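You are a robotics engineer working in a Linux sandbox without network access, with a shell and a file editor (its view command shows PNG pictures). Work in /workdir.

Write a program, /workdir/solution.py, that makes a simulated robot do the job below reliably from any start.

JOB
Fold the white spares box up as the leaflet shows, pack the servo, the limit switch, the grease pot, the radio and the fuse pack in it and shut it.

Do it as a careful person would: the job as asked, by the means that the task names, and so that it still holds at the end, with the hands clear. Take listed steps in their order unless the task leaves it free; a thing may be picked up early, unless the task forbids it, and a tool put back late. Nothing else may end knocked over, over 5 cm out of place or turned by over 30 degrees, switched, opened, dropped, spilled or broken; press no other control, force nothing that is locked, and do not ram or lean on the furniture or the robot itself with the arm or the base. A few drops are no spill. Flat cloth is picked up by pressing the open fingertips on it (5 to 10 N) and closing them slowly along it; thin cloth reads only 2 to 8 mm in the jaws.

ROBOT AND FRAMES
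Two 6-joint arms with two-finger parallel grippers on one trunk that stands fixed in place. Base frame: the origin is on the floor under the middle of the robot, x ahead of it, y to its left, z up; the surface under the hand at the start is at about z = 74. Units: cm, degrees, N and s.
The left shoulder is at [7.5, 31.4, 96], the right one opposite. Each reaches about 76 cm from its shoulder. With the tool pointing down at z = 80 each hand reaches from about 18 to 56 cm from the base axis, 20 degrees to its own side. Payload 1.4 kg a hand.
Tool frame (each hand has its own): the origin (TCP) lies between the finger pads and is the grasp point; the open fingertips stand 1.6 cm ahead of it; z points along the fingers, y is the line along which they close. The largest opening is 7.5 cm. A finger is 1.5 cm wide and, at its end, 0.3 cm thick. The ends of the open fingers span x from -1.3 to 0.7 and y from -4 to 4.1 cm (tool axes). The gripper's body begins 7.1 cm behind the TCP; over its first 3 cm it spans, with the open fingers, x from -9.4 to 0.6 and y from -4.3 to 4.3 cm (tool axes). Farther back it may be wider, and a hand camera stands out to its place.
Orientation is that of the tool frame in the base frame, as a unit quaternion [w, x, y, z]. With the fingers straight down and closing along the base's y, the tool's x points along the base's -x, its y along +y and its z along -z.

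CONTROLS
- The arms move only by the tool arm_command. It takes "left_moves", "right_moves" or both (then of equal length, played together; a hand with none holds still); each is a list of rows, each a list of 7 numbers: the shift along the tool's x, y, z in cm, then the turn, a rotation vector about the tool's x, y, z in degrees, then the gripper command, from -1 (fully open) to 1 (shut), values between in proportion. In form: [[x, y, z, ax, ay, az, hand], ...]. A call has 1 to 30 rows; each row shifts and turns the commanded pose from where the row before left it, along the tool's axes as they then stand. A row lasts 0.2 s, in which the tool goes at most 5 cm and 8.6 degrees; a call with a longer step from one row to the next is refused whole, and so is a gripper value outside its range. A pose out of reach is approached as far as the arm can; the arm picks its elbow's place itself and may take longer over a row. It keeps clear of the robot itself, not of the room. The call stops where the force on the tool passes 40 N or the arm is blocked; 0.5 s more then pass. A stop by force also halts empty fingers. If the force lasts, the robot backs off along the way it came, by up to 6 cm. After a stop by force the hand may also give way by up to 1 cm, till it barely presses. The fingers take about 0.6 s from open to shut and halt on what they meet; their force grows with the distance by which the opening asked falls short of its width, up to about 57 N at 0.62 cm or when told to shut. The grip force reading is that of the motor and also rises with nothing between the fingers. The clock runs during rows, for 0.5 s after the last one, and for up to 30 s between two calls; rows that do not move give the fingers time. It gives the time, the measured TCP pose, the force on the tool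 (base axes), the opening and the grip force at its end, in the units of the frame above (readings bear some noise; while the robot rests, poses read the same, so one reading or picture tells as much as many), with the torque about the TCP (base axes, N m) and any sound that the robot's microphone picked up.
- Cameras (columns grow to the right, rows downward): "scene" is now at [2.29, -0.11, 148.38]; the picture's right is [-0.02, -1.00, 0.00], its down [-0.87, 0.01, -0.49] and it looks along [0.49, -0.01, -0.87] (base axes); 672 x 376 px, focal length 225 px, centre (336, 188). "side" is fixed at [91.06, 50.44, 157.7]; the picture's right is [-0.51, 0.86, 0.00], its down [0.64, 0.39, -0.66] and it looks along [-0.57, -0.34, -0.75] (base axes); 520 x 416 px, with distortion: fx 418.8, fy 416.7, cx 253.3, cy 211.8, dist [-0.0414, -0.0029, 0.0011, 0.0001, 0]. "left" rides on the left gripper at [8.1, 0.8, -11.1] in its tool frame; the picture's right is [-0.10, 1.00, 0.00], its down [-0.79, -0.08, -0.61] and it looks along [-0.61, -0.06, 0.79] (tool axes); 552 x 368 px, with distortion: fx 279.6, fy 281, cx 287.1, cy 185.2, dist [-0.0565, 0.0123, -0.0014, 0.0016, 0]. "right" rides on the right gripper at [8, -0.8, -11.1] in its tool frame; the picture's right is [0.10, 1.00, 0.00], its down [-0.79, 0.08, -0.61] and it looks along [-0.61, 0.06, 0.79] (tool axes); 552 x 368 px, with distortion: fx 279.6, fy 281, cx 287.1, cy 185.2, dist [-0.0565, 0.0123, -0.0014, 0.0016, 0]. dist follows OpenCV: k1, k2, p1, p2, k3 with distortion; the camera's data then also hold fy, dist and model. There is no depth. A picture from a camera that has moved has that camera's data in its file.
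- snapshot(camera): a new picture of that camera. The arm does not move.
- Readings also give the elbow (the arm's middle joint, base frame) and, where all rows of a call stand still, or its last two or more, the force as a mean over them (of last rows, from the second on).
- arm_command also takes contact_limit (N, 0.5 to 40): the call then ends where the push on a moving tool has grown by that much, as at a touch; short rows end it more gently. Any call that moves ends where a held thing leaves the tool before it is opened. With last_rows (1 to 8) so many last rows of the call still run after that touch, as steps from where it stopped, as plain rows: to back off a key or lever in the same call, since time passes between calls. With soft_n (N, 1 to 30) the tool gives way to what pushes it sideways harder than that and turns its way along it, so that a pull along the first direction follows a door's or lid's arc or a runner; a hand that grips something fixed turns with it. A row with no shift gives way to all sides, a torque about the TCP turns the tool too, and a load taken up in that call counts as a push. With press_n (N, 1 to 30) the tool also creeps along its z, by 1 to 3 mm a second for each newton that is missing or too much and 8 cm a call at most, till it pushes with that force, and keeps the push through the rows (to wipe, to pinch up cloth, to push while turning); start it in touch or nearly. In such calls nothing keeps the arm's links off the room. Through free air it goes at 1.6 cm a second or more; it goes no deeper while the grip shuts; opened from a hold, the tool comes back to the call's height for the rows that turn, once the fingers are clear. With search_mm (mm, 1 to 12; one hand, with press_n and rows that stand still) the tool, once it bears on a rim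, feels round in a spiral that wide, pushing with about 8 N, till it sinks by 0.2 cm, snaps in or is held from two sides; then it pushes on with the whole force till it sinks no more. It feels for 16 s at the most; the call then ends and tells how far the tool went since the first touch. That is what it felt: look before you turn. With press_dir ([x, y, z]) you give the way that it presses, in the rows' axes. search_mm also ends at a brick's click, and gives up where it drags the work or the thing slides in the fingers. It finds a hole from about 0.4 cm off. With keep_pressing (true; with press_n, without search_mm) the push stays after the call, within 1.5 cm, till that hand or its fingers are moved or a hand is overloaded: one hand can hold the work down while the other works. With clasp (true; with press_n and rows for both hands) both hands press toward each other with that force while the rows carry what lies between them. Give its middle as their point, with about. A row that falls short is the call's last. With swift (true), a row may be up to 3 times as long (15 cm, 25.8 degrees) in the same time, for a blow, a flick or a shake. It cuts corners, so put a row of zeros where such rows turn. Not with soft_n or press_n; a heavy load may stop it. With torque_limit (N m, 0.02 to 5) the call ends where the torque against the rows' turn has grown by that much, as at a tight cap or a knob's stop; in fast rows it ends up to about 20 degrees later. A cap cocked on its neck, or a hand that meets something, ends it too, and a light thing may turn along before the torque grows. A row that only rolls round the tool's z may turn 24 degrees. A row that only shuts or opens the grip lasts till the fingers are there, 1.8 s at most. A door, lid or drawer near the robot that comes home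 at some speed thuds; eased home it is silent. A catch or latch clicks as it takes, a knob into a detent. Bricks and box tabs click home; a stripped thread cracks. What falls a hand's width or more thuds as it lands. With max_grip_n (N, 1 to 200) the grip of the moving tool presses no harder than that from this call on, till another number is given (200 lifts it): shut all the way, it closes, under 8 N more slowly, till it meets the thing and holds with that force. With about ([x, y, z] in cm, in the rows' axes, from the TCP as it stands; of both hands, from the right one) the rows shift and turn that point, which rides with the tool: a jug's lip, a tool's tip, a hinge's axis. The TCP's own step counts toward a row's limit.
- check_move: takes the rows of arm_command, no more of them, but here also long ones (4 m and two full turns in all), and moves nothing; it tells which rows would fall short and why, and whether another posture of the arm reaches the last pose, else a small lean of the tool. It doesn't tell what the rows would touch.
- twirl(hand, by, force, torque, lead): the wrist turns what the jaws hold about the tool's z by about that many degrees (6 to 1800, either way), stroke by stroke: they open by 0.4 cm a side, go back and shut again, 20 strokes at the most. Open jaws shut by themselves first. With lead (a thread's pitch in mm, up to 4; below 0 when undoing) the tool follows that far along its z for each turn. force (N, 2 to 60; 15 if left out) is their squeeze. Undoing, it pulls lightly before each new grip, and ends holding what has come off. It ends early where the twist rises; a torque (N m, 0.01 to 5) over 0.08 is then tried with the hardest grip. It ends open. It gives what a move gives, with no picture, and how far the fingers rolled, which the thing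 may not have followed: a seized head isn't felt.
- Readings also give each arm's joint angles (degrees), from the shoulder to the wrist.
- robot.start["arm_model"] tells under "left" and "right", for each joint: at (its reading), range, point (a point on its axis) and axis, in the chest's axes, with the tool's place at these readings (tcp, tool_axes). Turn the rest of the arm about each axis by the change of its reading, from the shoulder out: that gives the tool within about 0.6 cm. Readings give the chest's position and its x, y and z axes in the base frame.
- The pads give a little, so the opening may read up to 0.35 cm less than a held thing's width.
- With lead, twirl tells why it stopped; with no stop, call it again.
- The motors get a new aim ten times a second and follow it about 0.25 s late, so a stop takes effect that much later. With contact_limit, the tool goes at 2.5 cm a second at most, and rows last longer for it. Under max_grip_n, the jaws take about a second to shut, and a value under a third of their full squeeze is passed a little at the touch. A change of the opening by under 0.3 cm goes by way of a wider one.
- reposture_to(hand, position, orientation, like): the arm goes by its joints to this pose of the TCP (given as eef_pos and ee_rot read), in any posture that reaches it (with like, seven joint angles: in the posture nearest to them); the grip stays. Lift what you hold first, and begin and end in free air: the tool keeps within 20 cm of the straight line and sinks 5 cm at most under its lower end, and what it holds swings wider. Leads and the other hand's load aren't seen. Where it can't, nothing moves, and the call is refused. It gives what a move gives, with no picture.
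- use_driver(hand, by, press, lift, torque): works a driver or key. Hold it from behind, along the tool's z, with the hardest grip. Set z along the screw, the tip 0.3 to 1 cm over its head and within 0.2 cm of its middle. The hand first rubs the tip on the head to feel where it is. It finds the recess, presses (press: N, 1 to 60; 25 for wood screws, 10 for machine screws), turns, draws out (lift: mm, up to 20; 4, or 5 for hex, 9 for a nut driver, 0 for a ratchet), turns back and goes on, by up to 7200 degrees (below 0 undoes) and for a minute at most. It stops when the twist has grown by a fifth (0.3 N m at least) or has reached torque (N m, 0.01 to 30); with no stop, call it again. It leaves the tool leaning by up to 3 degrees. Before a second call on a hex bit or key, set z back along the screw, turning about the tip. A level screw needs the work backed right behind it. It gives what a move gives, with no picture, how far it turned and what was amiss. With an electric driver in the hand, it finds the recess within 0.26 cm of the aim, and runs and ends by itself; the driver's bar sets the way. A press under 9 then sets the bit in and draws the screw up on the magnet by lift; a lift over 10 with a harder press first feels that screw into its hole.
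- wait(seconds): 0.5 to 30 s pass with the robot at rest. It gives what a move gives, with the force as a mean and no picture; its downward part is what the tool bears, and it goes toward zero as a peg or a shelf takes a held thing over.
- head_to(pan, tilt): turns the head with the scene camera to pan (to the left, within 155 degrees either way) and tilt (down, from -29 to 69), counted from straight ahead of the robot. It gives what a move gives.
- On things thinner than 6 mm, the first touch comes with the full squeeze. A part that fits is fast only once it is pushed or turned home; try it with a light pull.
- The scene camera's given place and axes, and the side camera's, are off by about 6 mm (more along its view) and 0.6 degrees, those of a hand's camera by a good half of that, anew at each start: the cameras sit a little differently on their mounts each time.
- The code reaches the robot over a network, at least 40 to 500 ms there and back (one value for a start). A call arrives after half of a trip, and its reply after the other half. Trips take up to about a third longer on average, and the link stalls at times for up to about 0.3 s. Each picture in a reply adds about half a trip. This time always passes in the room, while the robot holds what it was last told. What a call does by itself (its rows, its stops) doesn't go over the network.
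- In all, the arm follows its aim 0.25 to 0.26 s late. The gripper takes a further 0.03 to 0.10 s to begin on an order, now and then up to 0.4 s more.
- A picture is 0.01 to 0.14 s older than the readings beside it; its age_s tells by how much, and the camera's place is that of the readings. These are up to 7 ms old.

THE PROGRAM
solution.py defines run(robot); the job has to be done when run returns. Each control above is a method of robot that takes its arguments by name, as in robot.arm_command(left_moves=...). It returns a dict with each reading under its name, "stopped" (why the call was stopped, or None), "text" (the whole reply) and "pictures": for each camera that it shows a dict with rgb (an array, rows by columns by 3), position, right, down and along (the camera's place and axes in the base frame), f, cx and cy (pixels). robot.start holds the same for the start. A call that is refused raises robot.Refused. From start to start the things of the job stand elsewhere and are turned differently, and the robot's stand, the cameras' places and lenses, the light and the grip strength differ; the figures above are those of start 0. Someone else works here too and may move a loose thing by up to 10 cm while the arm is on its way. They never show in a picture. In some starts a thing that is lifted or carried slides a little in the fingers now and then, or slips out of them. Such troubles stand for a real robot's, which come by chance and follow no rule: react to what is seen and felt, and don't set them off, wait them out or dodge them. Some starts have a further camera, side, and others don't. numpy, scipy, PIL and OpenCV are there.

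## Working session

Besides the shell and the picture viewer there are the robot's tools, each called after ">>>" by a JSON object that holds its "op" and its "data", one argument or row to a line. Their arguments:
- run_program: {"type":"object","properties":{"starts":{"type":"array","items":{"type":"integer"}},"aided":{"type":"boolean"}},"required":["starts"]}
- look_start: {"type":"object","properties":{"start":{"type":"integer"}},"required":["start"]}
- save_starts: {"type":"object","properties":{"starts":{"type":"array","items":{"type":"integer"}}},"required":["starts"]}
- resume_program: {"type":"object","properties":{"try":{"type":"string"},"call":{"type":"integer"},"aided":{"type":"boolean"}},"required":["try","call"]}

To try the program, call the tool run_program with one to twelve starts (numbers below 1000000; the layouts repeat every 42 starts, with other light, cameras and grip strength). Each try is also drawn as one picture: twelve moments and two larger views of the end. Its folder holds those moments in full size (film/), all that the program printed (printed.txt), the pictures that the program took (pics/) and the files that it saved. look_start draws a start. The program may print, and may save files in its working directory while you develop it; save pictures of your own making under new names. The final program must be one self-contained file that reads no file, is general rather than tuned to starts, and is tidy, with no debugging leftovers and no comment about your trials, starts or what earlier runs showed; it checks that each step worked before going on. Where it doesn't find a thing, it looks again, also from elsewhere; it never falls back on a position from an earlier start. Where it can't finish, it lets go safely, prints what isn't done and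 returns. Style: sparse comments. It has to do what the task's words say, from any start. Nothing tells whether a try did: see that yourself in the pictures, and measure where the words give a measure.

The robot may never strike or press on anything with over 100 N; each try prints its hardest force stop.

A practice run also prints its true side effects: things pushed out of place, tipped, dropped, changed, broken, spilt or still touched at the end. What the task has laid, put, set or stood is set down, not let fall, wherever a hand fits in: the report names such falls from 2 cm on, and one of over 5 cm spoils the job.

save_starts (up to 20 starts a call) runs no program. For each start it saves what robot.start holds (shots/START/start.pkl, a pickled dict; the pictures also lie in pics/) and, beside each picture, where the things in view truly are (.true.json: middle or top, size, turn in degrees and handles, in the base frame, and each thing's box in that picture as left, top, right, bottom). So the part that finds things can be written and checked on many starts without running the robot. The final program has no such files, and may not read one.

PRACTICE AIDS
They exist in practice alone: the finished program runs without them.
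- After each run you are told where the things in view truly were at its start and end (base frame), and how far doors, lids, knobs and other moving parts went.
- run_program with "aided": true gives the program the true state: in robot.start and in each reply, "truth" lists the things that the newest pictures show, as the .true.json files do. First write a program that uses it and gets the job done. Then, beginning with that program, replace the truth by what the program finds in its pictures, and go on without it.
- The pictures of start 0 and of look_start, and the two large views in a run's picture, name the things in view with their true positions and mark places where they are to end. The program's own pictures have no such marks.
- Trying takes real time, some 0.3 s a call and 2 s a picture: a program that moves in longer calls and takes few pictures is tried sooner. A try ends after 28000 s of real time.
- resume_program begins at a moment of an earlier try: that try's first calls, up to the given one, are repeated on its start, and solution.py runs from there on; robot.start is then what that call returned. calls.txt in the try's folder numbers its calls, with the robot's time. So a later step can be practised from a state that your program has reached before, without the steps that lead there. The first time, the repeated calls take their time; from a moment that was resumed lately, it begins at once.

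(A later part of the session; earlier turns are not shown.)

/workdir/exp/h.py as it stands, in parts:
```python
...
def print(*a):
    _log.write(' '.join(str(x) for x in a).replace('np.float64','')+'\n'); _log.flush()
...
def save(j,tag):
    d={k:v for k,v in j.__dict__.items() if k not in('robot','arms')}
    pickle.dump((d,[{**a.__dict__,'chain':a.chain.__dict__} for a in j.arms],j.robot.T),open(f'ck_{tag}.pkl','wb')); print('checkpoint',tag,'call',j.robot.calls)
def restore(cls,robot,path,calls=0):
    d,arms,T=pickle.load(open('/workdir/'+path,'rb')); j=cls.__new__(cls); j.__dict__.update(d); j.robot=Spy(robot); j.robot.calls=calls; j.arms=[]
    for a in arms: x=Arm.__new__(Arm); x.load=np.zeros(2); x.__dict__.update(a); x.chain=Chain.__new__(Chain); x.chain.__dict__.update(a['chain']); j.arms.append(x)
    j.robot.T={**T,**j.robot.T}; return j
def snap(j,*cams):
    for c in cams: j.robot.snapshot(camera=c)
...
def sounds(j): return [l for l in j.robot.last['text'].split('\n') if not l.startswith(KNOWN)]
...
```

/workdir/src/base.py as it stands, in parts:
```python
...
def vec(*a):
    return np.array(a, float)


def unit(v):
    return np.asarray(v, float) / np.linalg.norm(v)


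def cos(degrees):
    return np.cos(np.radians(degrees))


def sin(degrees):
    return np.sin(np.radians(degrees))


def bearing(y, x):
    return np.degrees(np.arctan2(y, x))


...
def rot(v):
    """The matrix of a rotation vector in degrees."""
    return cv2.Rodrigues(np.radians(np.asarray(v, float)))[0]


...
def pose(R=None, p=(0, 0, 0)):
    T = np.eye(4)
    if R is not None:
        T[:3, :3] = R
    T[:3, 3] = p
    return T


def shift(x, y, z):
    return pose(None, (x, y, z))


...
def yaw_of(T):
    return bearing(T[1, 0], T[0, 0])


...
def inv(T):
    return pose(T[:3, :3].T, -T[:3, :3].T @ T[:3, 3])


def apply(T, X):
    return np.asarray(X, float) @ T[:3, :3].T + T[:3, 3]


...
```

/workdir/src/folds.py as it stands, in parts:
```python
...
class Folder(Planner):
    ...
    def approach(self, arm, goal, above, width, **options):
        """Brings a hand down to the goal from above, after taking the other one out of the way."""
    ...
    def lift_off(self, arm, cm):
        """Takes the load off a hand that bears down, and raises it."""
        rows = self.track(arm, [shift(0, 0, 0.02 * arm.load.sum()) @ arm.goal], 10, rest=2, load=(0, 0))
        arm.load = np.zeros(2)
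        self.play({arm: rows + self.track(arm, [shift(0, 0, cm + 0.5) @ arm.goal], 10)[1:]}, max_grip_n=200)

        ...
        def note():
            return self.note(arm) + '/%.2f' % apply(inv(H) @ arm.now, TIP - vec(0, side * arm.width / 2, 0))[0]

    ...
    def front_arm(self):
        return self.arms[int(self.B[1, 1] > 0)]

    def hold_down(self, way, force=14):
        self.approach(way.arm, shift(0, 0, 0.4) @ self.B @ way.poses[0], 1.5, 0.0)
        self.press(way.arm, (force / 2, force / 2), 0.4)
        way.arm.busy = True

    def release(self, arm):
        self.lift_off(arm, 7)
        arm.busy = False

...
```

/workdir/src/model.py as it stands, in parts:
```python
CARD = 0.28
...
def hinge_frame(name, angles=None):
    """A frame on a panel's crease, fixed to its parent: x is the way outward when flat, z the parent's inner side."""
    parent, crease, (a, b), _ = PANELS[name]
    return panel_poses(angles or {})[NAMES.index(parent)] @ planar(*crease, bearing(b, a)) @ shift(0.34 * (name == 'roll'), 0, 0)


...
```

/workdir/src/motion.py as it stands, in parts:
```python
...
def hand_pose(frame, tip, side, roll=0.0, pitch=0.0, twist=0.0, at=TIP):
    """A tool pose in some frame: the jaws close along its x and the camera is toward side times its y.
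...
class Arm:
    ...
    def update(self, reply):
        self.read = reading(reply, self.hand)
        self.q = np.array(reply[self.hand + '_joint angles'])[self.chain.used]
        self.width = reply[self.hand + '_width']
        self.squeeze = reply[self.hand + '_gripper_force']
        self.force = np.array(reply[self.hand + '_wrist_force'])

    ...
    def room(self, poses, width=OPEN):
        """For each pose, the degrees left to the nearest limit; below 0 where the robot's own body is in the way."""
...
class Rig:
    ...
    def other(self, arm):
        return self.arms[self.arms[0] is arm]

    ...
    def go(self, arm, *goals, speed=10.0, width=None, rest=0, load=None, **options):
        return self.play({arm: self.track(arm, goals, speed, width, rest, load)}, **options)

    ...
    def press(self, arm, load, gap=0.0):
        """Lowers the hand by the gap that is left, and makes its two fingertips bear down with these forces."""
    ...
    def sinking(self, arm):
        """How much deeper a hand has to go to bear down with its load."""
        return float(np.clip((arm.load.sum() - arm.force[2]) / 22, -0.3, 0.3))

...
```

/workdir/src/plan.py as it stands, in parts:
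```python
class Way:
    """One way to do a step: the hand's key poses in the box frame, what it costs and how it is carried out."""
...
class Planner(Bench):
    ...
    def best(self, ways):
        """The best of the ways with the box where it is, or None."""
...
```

>>> {"op": "resume_program", "data": {
  "try": "041_start13",
  "call": 381,
  "aided": true
}}

```text
start 13: the program ran to its end; ended at 738 s after 50 calls; force stops 0; side effects: spares is still touched; spares inner is still touched; picture: runs/046_start13/film.png
truly, at the start (base frame, cm): white spares box middle [41.7, 1.5, 74.1], turned 18.0 degrees; servo middle [62.0, -21.9, 75.0], turned 0.0 degrees; white spares box inside top [41.7, 1.7, 74.3], turned 18.0 degrees; limit switch middle [46.9, -24.4, 74.9], turned -113.0 degrees; grease pot middle [27.3, -25.6, 75.2], turned -82.0 degrees; radio middle [28.4, 48.6, 75.0], turned -118.0 degrees; fuse pack middle [50.3, 37.4, 75.1], turned 163.0 degrees; white spares box left front ear middle [34.8, -13.0, 74.1], turned to -0.0 degrees (shut 90.0, open 0.0); white spares box wall top middle [46.1, -12.2, 74.1], turned to -0.0 degrees (shut 90.0, open 0.0); white spares box inner wall middle [47.0, -14.8, 74.1], turned to 0.0 degrees (shut 90.0, open 0.0); white spares box front wall middle [45.3, -9.5, 74.1], turned to -0.0 degrees (shut 90.0, open 0.0); white spares box left side middle [31.2, -1.8, 74.1], turned to 0.0 degrees (shut 90.0, open 0.0); line sensor middle [34.0, -36.5, 75.8], turned -90.0 degrees; long spacer middle [45.0, -36.4, 76.3], turned -90.0 degrees; white spares box lid flap middle [31.6, 33.3, 74.1], turned to 0.0 degrees (shut 90.0, open 0.0); white spares box right front ear middle [55.9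, -6.3, 74.1], turned to -0.0 degrees (shut 90.0, open 0.0)
truly, at the end (base frame, cm): white spares box middle [40.9, 1.3, 74.1], turned -27.0 degrees; servo middle [62.0, -21.9, 75.0], turned 0.0 degrees; white spares box inside top [41.0, 1.4, 74.3], turned -27.0 degrees; limit switch middle [46.9, -24.4, 74.9], turned -113.0 degrees; grease pot middle [27.3, -25.6, 75.2], turned -82.0 degrees; radio middle [28.4, 48.6, 75.0], turned -118.0 degrees; fuse pack middle [50.3, 38.0, 75.1], turned 169.0 degrees; white spares box inner wall middle [37.1, -6.2, 79.6], turned to 75.6 degrees (shut 90.0, open 0.0); white spares box wall top middle [36.0, -8.4, 79.1], turned to 31.2 degrees (shut 90.0, open 0.0); white spares box front wall middle [36.4, -7.7, 76.5], turned to 69.2 degrees (shut 90.0, open 0.0); white spares box right front ear middle [42.3, -9.6, 77.0], turned to 85.4 degrees (shut 90.0, open 0.0); white spares box left front ear middle [31.4, -4.0, 77.0], turned to 85.4 degrees (shut 90.0, open 0.0); white spares box back wall middle [46.2, 11.6, 74.2], turned to 0.1 degrees (shut 90.0, open 0.0); white spares box right back ear middle [50.9, 6.9, 76.9], turned to 74.9 degrees (shut 90.0, open 0.0); white spares box left back ear middle [39.7, 13.2, 76.9], turned to 64.2 degrees (shut 90.0, open 0.0); white spares box left side middle [32.9, 5.3, 76.6], turned to 82.0 degrees (shut 90.0, open 0.0)
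truly, parts that move: white spares box left front ear turns from 90 (shut) to 0 (open) degrees: -0 at the start, -0 to 99 on the way, 85.4 at the end; white spares box wall top turns from 90 (shut) to 0 (open) degrees: -0 at the start, -0 to 59.3 on the way, 31.2 at the end; white spares box inner wall turns from 90 (shut) to 0 (open) degrees: 0 at the start, 0 to 125.1 on the way, 75.6 at the end; white spares box front wall turns from 90 (shut) to 0 (open) degrees: -0 at the start, -0 to 92.3 on the way, 69.2 at the end; white spares box left side turns from 90 (shut) to 0 (open) degrees: 0 at the start, 0 to 87.8 on the way, 82 at the end; white spares box lid flap turns from 90 (shut) to 0 (open) degrees: 0 at the start, 0 to 0 on the way, 0 at the end; white spares box right front ear turns from 90 (shut) to 0 (open) degrees: -0 at the start, -0 to 99 on the way, 85.4 at the end; white spares box back wall turns from 90 (shut) to 0 (open) degrees: 0.1 at the start, 0.1 to 0.1 on the way, 0.1 at the end
```

```bash
cd /workdir; ./show '[-6:]' | cut -c1-200 | tail -42
```

```text
/workdir/runs/046_start13
aim-read left [0.94 2.58]
aim-read right [0.57 1.24]
[385 663s] look   B=(39.7,0.8,-26.9) true(40.7,0.6,-27) front=42/41 roll=39/38 side+=75/75 front ear+=74/73? back ear+=75/75 side-=76/76 front ear-=78/78 back ear-=64/64 share 0.50
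in 90,6,53,92,76/0/4.29/5 [ 0.6   3.75 -2.29  6.92] [ 1.3  -1.24  5.4 ] [] None
84 92,10,66,98,76/1/4.56/6 [ 0.15  4.01 -3.88  6.15] [ 5.74 -1.8   6.2 ] [] None
91 92,10,70,99,77/0/4.36/8 [-0.01  4.13 -4.01  5.88] [ 5.38 -2.2   8.2 ] [] None
98 92,10,76,99,78/4/4.26/11 [-0.06  4.17 -4.1   5.54] [ 6.4  -1.57 10.6 ] [] None
105 92,8,81,99,78/8/4.18/14 [-0.07  4.21 -4.13  5.24] [ 6.26 -0.63 13.6 ] [] None
112 92,7,85,98,79/10/4.05/16 [-0.07  4.28 -4.05  5.03] [ 6.57 -0.14 15.6 ] [] None
119 92,6,89,98,80/11/3.95/22 [-0.02  4.09 -3.9   4.82] [ 2.5   1.27 22.1 ] [] None
119 91,6,97,96,81/6/3.87/13 [-0.    3.73 -3.81  4.44] [ 1.56  0.46 13.1 ] [] None
126 91,12,109,91,82/1/3.29/8 [ 0.11  3.1  -3.13  3.7 ] [-0.77  1.52  7.6 ] [] None
133 90,12,113,90,83/5/3.02/12 [ 0.11  2.92 -2.85  3.51] [ 4.18 -2.7  11.8 ] [] None
wait 90,12,115,91,84/2/2.99/9 [ 0.08  2.83 -2.85  3.42] [ 3.1  -2.13  8.8 ] [] None
lean 90,9,118,90,84/3/2.81/1 [ 0.14  2.62 -2.38  3.85] [-3.45  1.28  1.2 ] [] None
lean 88,7,113,89,84/4/2.84/6 [ 0.26  2.57 -1.84  4.48] [ 0.73 -1.87  5.9 ] [] None
press 0.35 88,7,115,89,84/4/2.83/9 [ 0.13  2.36 -1.93  4.3 ] [ 3.94 -0.69  9.1 ] [] None
press 0.70 90,8,119,90,84/3/2.83/11 [ 0.02  2.12 -2.03  4.07] [ 5.19 -0.73 10.8 ] [] None
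press 1.05 90,8,119,90,84/4/2.84/16 [-0.02  2.04 -2.06  4.01] [ 8.94  0.05 15.5 ] [] None
press 1.40 90,9,120,90,84/4/2.85/18 [-0.09  1.91 -2.11  3.91] [12.12  0.43 17.7 ] [] None
press 1.74 90,10,120,90,84/5/2.85/20 [-0.27  1.82 -2.28  3.85] [15.47  0.67 20.5 ] [] None
press 1.99 90,11,120,90,84/6/2.91/24 [-0.39  1.71 -2.42  3.8 ] [17.89 -0.34 23.6 ] [] None
press 2.14 90,11,120,90,84/6/2.91/22 [-0.41  1.69 -2.43  3.79] [16.64  0.14 22.5 ] [] None
press 2.32 90,11,121,90,84/7/2.93/25 [-0.48  1.64 -2.5   3.77] [19.14  0.52 25.2 ] [] None
press 2.42 90,10,121,90,85/8/2.90/27 [-0.55  1.63 -2.54  3.75] [19.37 -0.82 26.8 ] [] None
wait 90,10,122,90,85/8/2.89/24 [-0.61  1.65 -2.58  3.77] [18.46  0.96 24.  ] [] None
roll 36 2.55 90,13,122,90,85/14/2.75/23 [-0.82  1.64 -2.86  3.49] [19.    0.34 22.6 ] [] None
roll 30 2.73 90,20,122,90,86/18/2.54/31 [-0.84  1.57 -2.89  3.07] [21.49  3.62 30.7 ] [] None
roll 24 2.64 90,24,125,90,86/13/2.28/28 [-0.79  1.45 -2.78  2.56] [15.64  1.66 28.5 ] [] None
roll 18 2.62 90,31,125,90,87/15/2.01/27 [-0.77  1.38 -2.62  2.17] [10.81  1.45 26.8 ] [] None
roll 12 2.66 90,43,123,90,87/15/1.70/26 [-0.75  1.25 -2.38  1.74] [ 5.85  1.06 25.7 ] [] None
roll 6 2.74 90,50,123,90,87/14/1.44/22 [-0.72  0.96 -2.14  1.22] [ 3.93  0.65 22.1 ] [] None
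roll 0 2.94 90,58,121,90,88/10/1.03/15 [-0.66  0.54 -1.69  0.6 ] [-0.58  0.49 14.7 ] [] None
shut 90,59,120,90,88/14/1.00/15 [-0.66  0.5  -1.66  0.56] [ 1.84 -0.3  14.7 ] [] None
unload 90,59,120,90,88/14/1.00/5 [-0.68  0.61 -1.68  0.67] [-6.06  4.44  4.8 ] [] None
open 90,52,117,90,88/1/2.50/3 [ 0.18  0.48 -2.32  0.61] [ 1.76 -1.91  3.1 ] [] None
up 70,31,76,86,82/0/2.49/-3 [ 0.78  5.45 -1.71  5.51] [-0.13 -0.4  -2.7 ] [] None
checkpoint tucked call 431
```

```bash
cd /workdir && cat > exp/e24.py <<'E'
def swing(u,v):
    u,v=unit(u),unit(v); k=np.cross(u,v); return rot(unit(k)*bearing(np.linalg.norm(k),u@v))
def seat_pose(H,corner,tip,s,pitch,w=7.0):
    a,b=vec(-0.5,-s*w/2,1.35),vec(0.6,s*w/2,1.55)
    R=rot((0,pitch,0))@np.diag([1.,-1,-1])
    dx,dz=np.subtract(tip,corner); dy=-s*np.sqrt((b-a)@(b-a)-dx*dx-dz*dz)
    R=swing(R@(b-a),(dx,dy,dz))@R
    return H@pose(R,vec(corner[0],s*3.0,corner[1])-R@a)
def corner_at(f,t): return vec(0,0.14)+4.92*vec(cos(f),sin(f))+0.68*vec(cos(f+t),sin(f+t))+vec(0,0.16)
@guarded
def run(robot):
    j=restore(Folder,robot,'runs/045_start13/ck_tucked.pkl',427); L,R=j.arms
    for a in j.arms: a.update(j.robot.last)
    W=j.front_arm(); Hd=j.other(W)
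    snap(j,'left','right'); T=j.robot.T; print(T['box'],j.B[:2,3],yaw_of(j.B))
    j.watch=('front','top','inner','front ear-','side-')
    j.angles.update(front=T['front'],roll=T['roll'])
    H=j.B@hinge_frame('front')
    j.release(Hd)
    hs=[Way(p/12,[hand_pose(hinge_frame('front'),(-24,0,CARD),s,15,p)],0.0,only=Hd) for s in (1,-1) for p in (0,14)]
    W.busy=True; j.hold_down(j.best(hs))
    C=corner_at(T['front'],T['top']); pitch=-10
    rooms={s:W.room(np.array([seat_pose(H,C,C+(-3,1.2),s,pitch),seat_pose(H,(-.75,5.2),(-.5,3.2),s,pitch)])) for s in (1,-1)}; print(rooms)
    s=max(rooms,key=lambda s:rooms[s].min())
    def P(c,t): return seat_pose(H,c,t,s,pitch)
    def log(tag): print(tag,j.note(W),apply(inv(H)@W.now,[(-0.5,-s*3.5,1.35),(0.6,s*3.5,1.55)])[:,[0,2]].ravel(),W.force@H[:3,:3],sounds(j)[1:],j.robot.last.get('heard'))
    j.approach(W,shift(0,0,0.5)@P(C,C+(-2.5,1.5)),2,7.0); log('over'); print(C)
    snap(j,W.hand,Hd.hand)
    one=vec(1,0)[::s]
    j.press(W,one*7,0.5); log('touch')
    off=W.goal@inv(P(C,C+(-2.5,1.5)))
    for f in np.linspace(T['front'],90,5)[1:]:
        C=corner_at(f,T['top']+3); off=shift(0,0,-0.7*j.sinking(W))@off
        j.go(W,off@P(C,C+(-2.8,1.0)),speed=2.5); log('drag %d'%f)
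    def centre():
        nonlocal off
        miss=C[0]-apply(inv(H)@W.now,(-0.5,-s*3.5,1.35))[0]
        off=shift(*(H[:3,0]*np.clip(0.8*miss,-.5,.5)))@off
    for k in range(2): centre(); j.go(W,off@P(C,C+(-2.8,1.0)),speed=2.5); log('centre')
    snap(j,W.hand,Hd.hand)
    for k,F in enumerate((15,22,28,28,28,28)):
        C=corner_at(90,min(90,45+12*k)); off=shift(0,0,-(F-W.force[2])/30)@off; centre()
        j.go(W,off@P(C,C+(-2.8,0.5)),speed=2.5,load=one*F,rest=6); log('press')
    snap(j,W.hand,Hd.hand)
    for tip in ((-3.2,4.5),(-2.6,3.4),(-1.8,3.2),(-1.2,3.2),(-0.8,3.2),(-0.4,3.2),(0,3.2)):
        off=shift(0,0,-0.7*j.sinking(W))@off
        j.go(W,off@P(C,tip),speed=3); log(tip)
    snap(j,W.hand,Hd.hand)
    j.go(W,off@P(C,(-1.8,3.2)),speed=3)
    j.lift_off(W,5); log('up')
    snap(j,W.hand,Hd.hand)
    save(j,'seated')
E
./b2 exp/e24.py
```

```text
(no output)
```

>>> {"op": "resume_program", "data": {
  "try": "045_start13",
  "call": 427,
  "aided": true
}}

```text
start 13: the program ran to its end; ended at 778 s after 49 calls; force stops 0; side effects: spares lid is still touched; picture: runs/047_start13/film.png
truly, at the start (base frame, cm): white spares box middle [41.7, 1.5, 74.1], turned 18.0 degrees; servo middle [62.0, -21.9, 75.0], turned 0.0 degrees; white spares box inside top [41.7, 1.7, 74.3], turned 18.0 degrees; limit switch middle [46.9, -24.4, 74.9], turned -113.0 degrees; grease pot middle [27.3, -25.6, 75.2], turned -82.0 degrees; radio middle [28.4, 48.6, 75.0], turned -118.0 degrees; fuse pack middle [50.3, 37.4, 75.1], turned 163.0 degrees; white spares box left front ear middle [34.8, -13.0, 74.1], turned to -0.0 degrees (shut 90.0, open 0.0); white spares box wall top middle [46.1, -12.2, 74.1], turned to -0.0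 degrees (shut 90.0, open 0.0); white spares box inner wall middle [47.0, -14.8, 74.1], turned to 0.0 degrees (shut 90.0, open 0.0); white spares box front wall middle [45.3, -9.5, 74.1], turned to -0.0 degrees (shut 90.0, open 0.0); white spares box left side middle [31.2, -1.8, 74.1], turned to 0.0 degrees (shut 90.0, open 0.0); line sensor middle [34.0, -36.5, 75.8], turned -90.0 degrees; long spacer middle [45.0, -36.4, 76.3], turned -90.0 degrees; white spares box lid flap middle [31.6, 33.3, 74.1], turned to 0.0 degrees (shut 90.0, open 0.0); white spares box right front ear middle [55.9, -6.3, 74.1], turned to -0.0 degrees (shut 90.0, open 0.0)
truly, at the end (base frame, cm): white spares box middle [40.7, 0.5, 74.2], turned -27.0 degrees; servo middle [62.0, -21.9, 75.0], turned 0.0 degrees; white spares box inside top [40.8, 0.7, 74.3], turned -27.0 degrees; limit switch middle [46.9, -24.4, 74.9], turned -113.0 degrees; grease pot middle [27.3, -25.6, 75.2], turned -82.0 degrees; radio middle [28.4, 48.6, 75.0], turned -118.0 degrees; fuse pack middle [50.3, 37.4, 75.1], turned 163.0 degrees; white spares box back wall middle [46.0, 10.9, 74.1], turned to -0.1 degrees (shut 90.0, open 0.0); white spares box inner wall middle [36.4, -8.1, 79.3], turned to 68.7 degrees (shut 90.0, open 0.0); white spares box lid middle [51.0, 20.8, 74.1], turned to 0.1 degrees (shut 90.0, open 0.0); white spares box right back ear middle [50.6, 6.2, 76.9], turned to 74.9 degrees (shut 90.0, open 0.0); white spares box left back ear middle [39.5, 12.4, 76.8], turned to 64.2 degrees (shut 90.0, open 0.0); white spares box wall top middle [35.3, -10.2, 78.4], turned to 44.1 degrees (shut 90.0, open 0.0); white spares box left front ear middle [31.2, -4.9, 76.9], turned to 83.0 degrees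 (shut 90.0, open 0.0); white spares box front wall middle [35.9, -9.0, 76.1], turned to 53.2 degrees (shut 90.0, open 0.0); white spares box right front ear middle [42.0, -10.4, 76.9], turned to 83.0 degrees (shut 90.0, open 0.0)
truly, parts that move: white spares box left front ear turns from 90 (shut) to 0 (open) degrees: -0 at the start, -0 to 102.2 on the way, 83 at the end; white spares box wall top turns from 90 (shut) to 0 (open) degrees: -0 at the start, -0 to 86.1 on the way, 44.1 at the end; white spares box inner wall turns from 90 (shut) to 0 (open) degrees: 0 at the start, 0 to 126.1 on the way, 68.7 at the end; white spares box front wall turns from 90 (shut) to 0 (open) degrees: -0 at the start, -0 to 92 on the way, 53.2 at the end; white spares box left side turns from 90 (shut) to 0 (open) degrees: 0 at the start, 0 to 88.9 on the way, 84.1 at the end; white spares box lid flap turns from 90 (shut) to 0 (open) degrees: 0 at the start, 0 to 0 on the way, 0 at the end; white spares box right front ear turns from 90 (shut) to 0 (open) degrees: -0 at the start, -0 to 102.1 on the way, 83 at the end; white spares box back wall turns from 90 (shut) to 0 (open) degrees: 0.1 at the start, -1.4 to 0.1 on the way, -0.1 at the end
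```

```bash
cd /workdir; ./show '[2:]' | cut -c1-200 | tail -42
```

```text
/workdir/runs/047_start13
([40.7, 0.6, 74.1], -27.0, 0) [39.74  0.76] -26.91280228451563
{1: array([19.67, 35.72]), -1: array([41.75, 16.82])}
over 51,32,75,80,80/0/7.04/-3 [2.98 5.24 0.38 6.62] [-2.11  1.06 -2.6 ] [] None
[3.09 4.86]
touch 51,32,76,79,80/0/7.04/6 [2.95 4.79 0.38 6.28] [-6.96  5.1   6.3 ] [] None
drag 60 55,32,77,86,80/0/7.03/4 [ 2.5   5.03 -0.21  6.16] [-1.59  4.46  4.5 ] [] None
drag 70 62,32,73,85,80/0/7.04/3 [ 1.82  5.27 -0.96  6.3 ] [ 9.01 -3.39  2.6 ] [] None
drag 80 69,32,72,90,80/0/7.04/4 [ 1.04  5.5  -1.74  6.49] [10.14 -4.72  3.6 ] [] None
drag 90 75,32,70,96,80/0/7.04/5 [ 0.47  5.57 -2.35  6.55] [10.67 -4.68  4.6 ] [] None
centre 79,32,68,100,80/1/7.04/5 [-0.03  5.63 -2.84  6.59] [10.76 -4.41  4.6 ] [] None
centre 81,32,68,102,80/1/7.01/2 [-0.32  5.64 -3.15  6.6 ] [12.5  -3.64  2.3 ] [] None
press 74,35,69,92,80/1/7.06/13 [ 0.25  5.42 -2.56  5.78] [10.52 -1.95 12.8 ] [] None
press 70,39,72,87,80/2/7.07/17 [ 0.51  5.2  -2.3   5.42] [ 9.36 -1.64 17.3 ] [] None
press 70,40,72,87,80/2/7.07/24 [ 0.5   5.06 -2.31  5.27] [ 4.78  1.42 23.8 ] [] None
press 70,42,72,87,80/2/7.07/25 [ 0.47  5.02 -2.33  5.15] [-0.43  5.27 24.7 ] [] None
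press 70,43,72,87,80/2/7.08/24 [ 0.44  5.   -2.37  5.09] [ 8.49  1.62 24.2 ] [] None
press 70,44,71,87,80/2/7.09/25 [ 0.4   4.96 -2.4   5.03] [ 9.61  0.28 24.7 ] [] None
(-3.2, 4.5) 74,31,93,89,80/0/7.02/30 [-0.    4.94 -2.41  4.05] [ 0.27  7.43 29.8 ] [] None
(-2.6, 3.4) 83,36,99,89,80/2/7.05/33 [-1.03  4.74 -2.61  2.91] [-2.12  2.85 33.1 ] [] None
(-1.8, 3.2) 85,58,84,89,80/4/7.09/30 [-1.46  4.59 -2.57  2.5 ] [-0.85  0.58 30.  ] [] None
(-1.2, 3.2) 89,86,78,90,80/4/7.08/28 [-1.82  4.28 -2.31  2.28] [-4.02 -0.7  28.3 ] [] None
(-0.8, 3.2) 89,86,78,90,80/4/7.08/30 [-1.75  4.2  -1.82  2.27] [-3.4 -0.6 29.7] [] None
(-0.4, 3.2) 89,86,78,90,80/3/7.08/29 [-1.8   4.18 -1.47  2.28] [-4.43  0.33 29.2 ] [] None
(0, 3.2) 89,86,78,90,80/4/7.09/31 [-1.82  4.15 -1.34  2.26] [ 0.59 -0.71 31.1 ] [] None
up 53,44,69,83,84/0/7.02/-3 [-4.24  8.72 -5.51  6.69] [-0.5   0.53 -3.1 ] [] None
checkpoint seated call 476
```

```bash
cd /workdir; ./show runs/047_start13 -q '[2:]'
```

```text
/workdir/runs/047_start13
```

View /workdir/v/a.png

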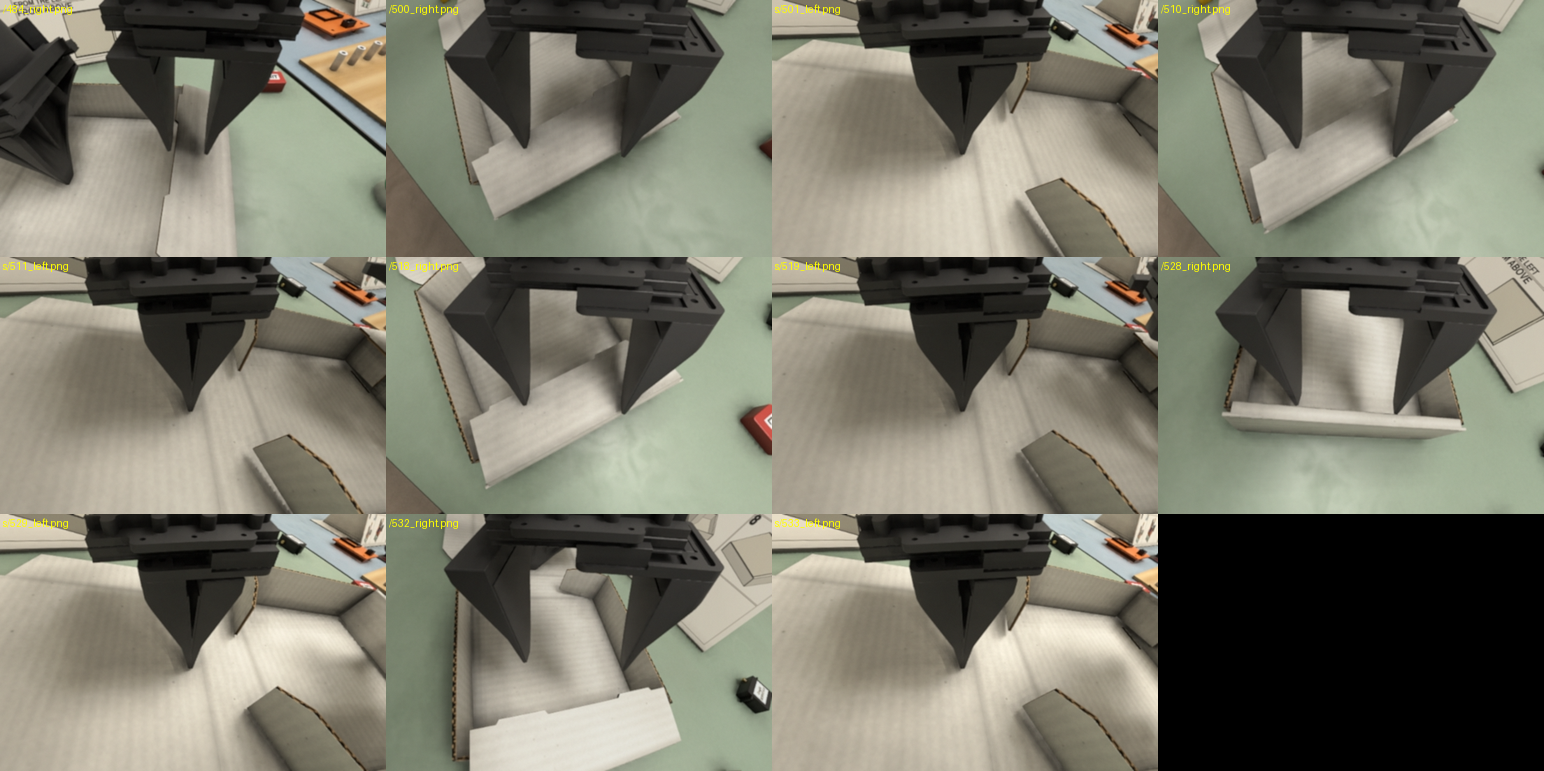

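```bash
cd /workdir; ls; wc -l src/*.py exp/h.py; cat b2; cat show; cat src/base.py src/model.py
```

```text
__pycache__
b
b2
exp
fit0.py
lib0.py
lk.py
mont.py
off.py
old
pics
pl.py
runs
shots
show
solution.py
src
start0
v
  194 src/base.py
   82 src/bench.py
   88 src/calib.py
  335 src/folds.py
  109 src/model.py
  249 src/motion.py
  120 src/plan.py
   53 src/scene.py
  179 src/track.py
   92 exp/h.py
 1501 total
#!/bin/bash
cd /workdir; ./b src/{base,model,track,scene,motion,calib,bench,plan,folds}.py $(ls src/items.py src/job.py 2>/dev/null) exp/h.py "$@"
#!/usr/bin/env python3
import sys,glob,os
sys.path.insert(0,'/workdir')
from mont import *
d=sorted(glob.glob('/workdir/runs/*'),key=lambda x:int(os.path.basename(x).split('_')[0]))[-1]
a=sys.argv[1:]
if a and a[0].startswith('runs'): d='/workdir/'+a.pop(0)
print(d)
if os.path.exists(d+'/log.txt') and '-q' not in a: print(open(d+'/log.txt').read())
p=open(d+'/printed.txt').read()
if p.strip() and '-q' not in a: print(p[-1500:])
f=[x for x in sorted(glob.glob(d+'/pics/*.png')) if '/000_' not in x]
a=[x for x in a if x!='-q']
if a: f=eval('f'+a[0])
if f: mont([Image.open(x).rotate(0 if 'side' in x or 'scene' in x else 180) for x in f],3 if len(f)<=9 else 4,'/workdir/v/a.png',labels=[x[-14:] for x in f],scale=0.9 if len(f)<=9 else 0.7)
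"""Folds the white spares box from its flat blank, packs five parts in it and shuts it."""
import functools
import itertools
import re

import cv2
import numpy as np
from scipy import ndimage
from scipy.optimize import least_squares
from scipy.spatial.transform import Rotation

HANDS = ('left', 'right')
TABLE = 74.0
DOWN = np.diag([-1.0, 1.0, -1.0])


class Trouble(Exception):
    """A step that could not be done."""


def vec(*a):
    return np.array(a, float)


def unit(v):
    return np.asarray(v, float) / np.linalg.norm(v)


def cos(degrees):
    return np.cos(np.radians(degrees))


def sin(degrees):
    return np.sin(np.radians(degrees))


def bearing(y, x):
    return np.degrees(np.arctan2(y, x))


def wrap(degrees, period=360):
    return (degrees + period / 2) % period - period / 2


def rot(v):
    """The matrix of a rotation vector in degrees."""
    return cv2.Rodrigues(np.radians(np.asarray(v, float)))[0]


def unrot(R):
    return np.degrees(Rotation.from_matrix(R).as_rotvec())


def pose(R=None, p=(0, 0, 0)):
    T = np.eye(4)
    if R is not None:
        T[:3, :3] = R
    T[:3, 3] = p
    return T


def shift(x, y, z):
    return pose(None, (x, y, z))


def planar(x, y, yaw, z=0.0):
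    return pose(rot((0, 0, yaw)), (x, y, z))


def yaw_of(T):
    return bearing(T[1, 0], T[0, 0])


def nudge(x):
    return pose(rot(x[:3]), x[3:6])


def inv(T):
    return pose(T[:3, :3].T, -T[:3, :3].T @ T[:3, 3])


def apply(T, X):
    return np.asarray(X, float) @ T[:3, :3].T + T[:3, 3]


def turn_about(point, v):
    R = rot(v)
    return pose(R, np.asarray(point, float) - R @ point)


def blend(A, B, s):
    return pose(A[:3, :3] @ rot(s * unrot(A[:3, :3].T @ B[:3, :3])), A[:3, 3] + s * (B[:3, 3] - A[:3, 3]))


def apart(A, B):
    """The distance and the angle between two poses."""
    return np.linalg.norm(B[:3, 3] - A[:3, 3]), np.linalg.norm(unrot(A[:3, :3].T @ B[:3, :3]))


class Chain:
    """The kinematics of an arm: an upright joint, three parallel ones and a two-joint wrist."""

    def __init__(self, model, chest):
        self.used = [i for i, a in enumerate(model['axis']) if np.linalg.norm(a) > 0.5]
        self.at = np.array(model['at'], float)[self.used]
        self.lo, self.hi = np.array(model['range'], float)[self.used].T
        self.points = apply(chest, np.array(model['point'])[self.used])
        self.axes = np.array([chest[:3, :3] @ unit(model['axis'][i]) for i in self.used])
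        self.tool = chest @ pose(Rotation.from_matrix(np.array(model['tool_axes']).T).as_matrix(), model['tcp'])
        normal, bend, roll = self.axes[[1, 4, 5]]
        self.square = self.at.copy()
        self.square[4] += wrap(bearing(-normal @ roll, normal @ np.cross(bend, roll)), 180)
        T, points, axes = self.frames(self.square)
        wrist = points[5] + axes[5] * ((points[4] - points[5]) @ axes[5])
        self.wrist = apply(inv(T), wrist)
        self.heading = bearing(-axes[1][0], axes[1][1])
        back = rot((0, 0, -self.heading))
        self.plane = [complex(*(back @ (p - points[0]))[[0, 2]]) for p in (*points[1:4], wrist)]
        self.basis = Rotation.from_matrix(back @ np.array([axes[1], axes[4], np.cross(axes[1], axes[4])]).T).as_matrix()
        self.roll_sign = np.sign(axes[5] @ np.cross(axes[1], axes[4]))
        self.rest = (back @ T[:3, :3]).T @ self.basis

    def frames(self, q):
        T, points, axes = np.eye(4), [], []
        for p, a, d in zip(self.points, self.axes, q - self.at):
            points.append(apply(T, p))
            axes.append(T[:3, :3] @ a)
            T = T @ turn_about(p, a * d)
        return T @ self.tool, np.array(points), np.array(axes)

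    def forward(self, q):
        return self.frames(q)[0]

    def inverse(self, T):
        """Joint angles for an array of tool poses, and the room in degrees that is left to the nearest limit."""
        R = T[..., :3, :3]
        W = T[..., :3, 3] + R @ self.wrist - self.points[0]
        heading = bearing(W[..., 1], W[..., 0])
        c, s = cos(heading)[..., None], sin(heading)[..., None]
        M = np.stack([c * R[..., 0, :] + s * R[..., 1, :], c * R[..., 1, :] - s * R[..., 0, :], R[..., 2, :]], -2)
        M = self.basis.T @ M @ self.rest
        pitch = bearing(-M[..., 1, 2], M[..., 2, 2])
        bend = np.degrees(np.arcsin(np.clip(M[..., 0, 2], -1, 1)))
        roll = bearing(-M[..., 0, 1], M[..., 0, 0]) * self.roll_sign
        shoulder, elbow, hand, wrist = self.plane
        span = np.hypot(W[..., 0], W[..., 1]) + 1j * W[..., 2] - shoulder
        span = span - (wrist - hand) * np.exp(-1j * np.radians(pitch))
        a, b, d = abs(elbow - shoulder), abs(hand - elbow), np.abs(span)
        upper = np.angle(span) + np.arccos(np.clip((a * a + d * d - b * b) / (2 * a * d), -1, 1))
        lower = np.angle(span - a * np.exp(1j * upper))
        first = wrap(np.degrees(np.angle(elbow - shoulder) - upper))
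        second = wrap(np.degrees(np.angle(hand - elbow) - lower))
        turn = wrap(heading - self.heading) * np.sign(self.axes[0][2])
        q = wrap(self.square + np.stack([turn, first, second - first, pitch - second, bend, roll], -1))
        return q, np.minimum(np.minimum(q - self.lo, self.hi - q).min(-1), 5 * (a + b - 0.6 - d))


class Picture:
    def __init__(self, data):
        self.rgb = np.asarray(data['rgb'])
        self.K = np.array([[data['f'], 0, data['cx']], [0, data.get('fy', data['f']), data['cy']], [0, 0, 1.0]])
        self.dist = np.array(data.get('dist', np.zeros(5)), float)
        R = Rotation.from_matrix(np.array([data['right'], data['down'], data['along']]).T).as_matrix()
        self.given = pose(R, data['position'])
        self.T = self.given
        self.balls = []

    def pixels(self, C):
        """The pixels of points in the camera's frame."""
        z = np.maximum(C[..., 2], 0.5)
        x, y = C[..., 0] / z, C[..., 1] / z
        k1, k2, p1, p2 = self.dist[:4]
        r = np.minimum(x * x + y * y, 2.5)
        g = 1 + r * (k1 + k2 * r)
        u = x * g + 2 * p1 * x * y + p2 * (r + 2 * x * x)
        v = y * g + 2 * p2 * x * y + p1 * (r + 2 * y * y)
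        return np.stack([self.K[0, 0] * u + self.K[0, 2], self.K[1, 1] * v + self.K[1, 2]], -1)

    def project(self, X, T=None):
        return self.pixels(apply(inv(self.T if T is None else T), X))

    def on_plane(self, uv, z):
        n = cv2.undistortPoints(np.array(uv, float).reshape(-1, 1, 2), self.K, self.dist).reshape(-1, 2)
        d = np.c_[n, np.ones(len(n))] @ self.T[:3, :3].T
        return self.T[:3, 3] + d * ((z - self.T[2, 3]) / np.minimum(d[:, 2], -1e-3))[:, None]

    def from_above(self, xs, ys, z):
        """The level plane at height z on a grid (rows along x, columns along y), and where it is in view."""
        X = np.stack([*np.meshgrid(xs, ys, indexing='ij'), np.full((len(xs), len(ys)), z)], -1)
        C = apply(inv(self.T), X)
        uv = self.pixels(C).astype(np.float32)
        h, w = self.rgb.shape[:2]
        seen = (C[..., 2] > 1) & (uv > 0).all(-1) & (uv < (w - 1, h - 1)).all(-1)
        return cv2.remap(self.rgb, uv, None, cv2.INTER_LINEAR).astype(np.float32), seen


CARD = 0.28
WALL = 4.92
SIDES = {'+': 1, '-': -1}


def both(points):
    return points + [(-u, v) for u, v in points[::-1]]


def blank_panels():
    """For each panel of the flat blank: its parent, the middle of its crease, the way outward and its outline.

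    The box frame lies on the table under the middle of the floor, with v toward the lid and u across.
    """
    panels = {
        'floor': (None, (0, 0), (0, 1), both([(8.65, -9.15), (8.65, 9.15)])),
        'front': ('floor', (0, -9.15), (0, -1), both([(8.65, -9.15), (8.65, -14.07)])),
        'roll': ('front', (0, -14.07), (0, -1), both([(8.3, -14.07), (8.3, -14.75)])),
        'inner': ('roll', (0, -14.75), (0, -1),
                  both([(8.3, -14.75), (8.3, -19.3), (6.5, -19.3), (6.3, -19.6), (3.1, -19.6), (2.9, -19.3)])),
        'back': ('floor', (0, 9.15), (0, 1), both([(8.65, 9.15), (8.65, 14.04)])),
        'lid': ('back', (0, 14.04), (0, 1), both([(8.2, 14.04), (8.2, 31.35)])),
        'flap': ('lid', (0, 31.35), (0, 1), both([(7.8, 31.35), (6.7, 35.4)]))}
    for c, s in SIDES.items():
        for name, parent, crease, out, outline in (
                ('side', 'floor', (8.65, 0), (1, 0), [(8.65, -8.8), (13.57, -8.8), (13.57, 8.8), (8.65, 8.8)]),
                ('front ear', 'side' + c, (11.1, -8.8), (0, -1),
                 [(8.9, -8.8), (13.3, -8.8), (13.3, -12.8), (12.3, -14.7), (8.9, -14.7)]),
                ('back ear', 'side' + c, (11.1, 8.8), (0, 1),
                 [(8.9, 8.8), (13.3, 8.8), (13.3, 12.5), (12.3, 14.4), (8.9, 14.4)]),
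                ('wing', 'lid', (8.2, 23), (1, 0),
                 [(8.2, 14.65), (9.4, 15.15), (10.6, 16.3), (11.6, 17.7), (12.4, 19.2), (12.4, 29.2), (8.2, 30.65)])):
            panels[name + c] = (parent, (s * crease[0], crease[1]), (s * out[0], out[1]),
                                [(s * u, v) for u, v in outline])
    return panels


PANELS = blank_panels()
NAMES = list(PANELS)
HINGES = [name for name in NAMES if name not in ('floor', 'inner')]
SLOTS = [[(s * 2.85, -8.62), (s * 6.55, -8.62), (s * 6.55, -8.17), (s * 2.85, -8.17)] for s in (1, -1)]


def panel_poses(angles):
    """Where each panel's flat coordinates lie in the box frame. The roll-over's two creases share its angle."""
    poses = {'floor': np.eye(4)}
    for name in NAMES[1:]:
        parent, crease, (a, b), _ = PANELS[name]
        angle = angles.get('roll', 0) / 2 if name in ('roll', 'inner') else angles.get(name, 0)
        poses[name] = poses[parent] @ turn_about(vec(*crease, CARD / 2), vec(b, -a, 0) * angle)
    return np.array([poses[n] for n in NAMES])


def family(name):
    return [name] + [m for n in NAMES if PANELS[n][0] == name for m in family(n)]


def rim_points(step=0.45):
    """Points along all outlines: panel, place, way outward and the panel beyond (-1 at a cut edge)."""
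    outlines = [np.array(PANELS[n][3], np.float32) for n in NAMES]
    found = []
    for i, outline, hole in [(i, o, False) for i, o in enumerate(outlines)] + [(0, np.float32(s), True) for s in SLOTS]:
        for a, b in zip(outline, np.roll(outline, -1, 0)):
            length = np.linalg.norm(b - a)
            if length < 0.8:
                continue
            out = vec(b[1] - a[1], a[0] - b[0]) / length
            if (cv2.pointPolygonTest(outline, tuple(map(float, (a + b) / 2 + 0.05 * out)), False) > 0) != hole:
                out = -out
            n = max(1, int(length / step))
            for s in (np.arange(n) + 0.5) / n:
                p = a + s * (b - a)
                beyond = [j for j, o in enumerate(outlines)
                          if j != i and cv2.pointPolygonTest(o, tuple(map(float, p + 0.05 * out)), False) > 0]
                found.append((i, (*p, CARD / 2), (*out, 0), beyond[0] if beyond else -1))
    return [np.array(column) for column in zip(*found)]


RIM_PANEL, RIM_PLACE, RIM_OUT, RIM_BEYOND = rim_points()
HULLS = [cv2.convexHull(np.array(PANELS[n][3], np.float32), clockwise=False)[:, 0].astype(float) for n in NAMES]


def hidden(points, owner, eye, poses):
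    """Which points of the box frame some panel hides from the eye."""
    result = np.zeros(len(points), bool)
    for i, (T, hull) in enumerate(zip(poses, HULLS)):
        P, E = apply(inv(T), points), apply(inv(T), eye)
        a, b = P[:, 2] - CARD / 2, E[2] - CARD / 2
        crosses = (a * b < 0) & (owner != i)
        if crosses.any():
            X = P[crosses, :2] + (E[:2] - P[crosses, :2]) * (a / (a - b + 1e-12))[crosses, None]
            along = np.roll(hull, -1, 0) - hull
            along /= np.linalg.norm(along, axis=1)[:, None]
            D = X[:, None] - hull
            result[crosses] |= (along[:, 0] * D[..., 1] - along[:, 1] * D[..., 0] > -0.15).all(1)
    return result


def hinge_frame(name, angles=None):
    """A frame on a panel's crease, fixed to its parent: x is the way outward when flat, z the parent's inner side."""
    parent, crease, (a, b), _ = PANELS[name]
    return panel_poses(angles or {})[NAMES.index(parent)] @ planar(*crease, bearing(b, a)) @ shift(0.34 * (name == 'roll'), 0, 0)


def panel_length(name):
    _, crease, out, outline = PANELS[name]
    return 4.89 if name == 'roll' else float(((np.array(outline) - crease) @ out).max())
```

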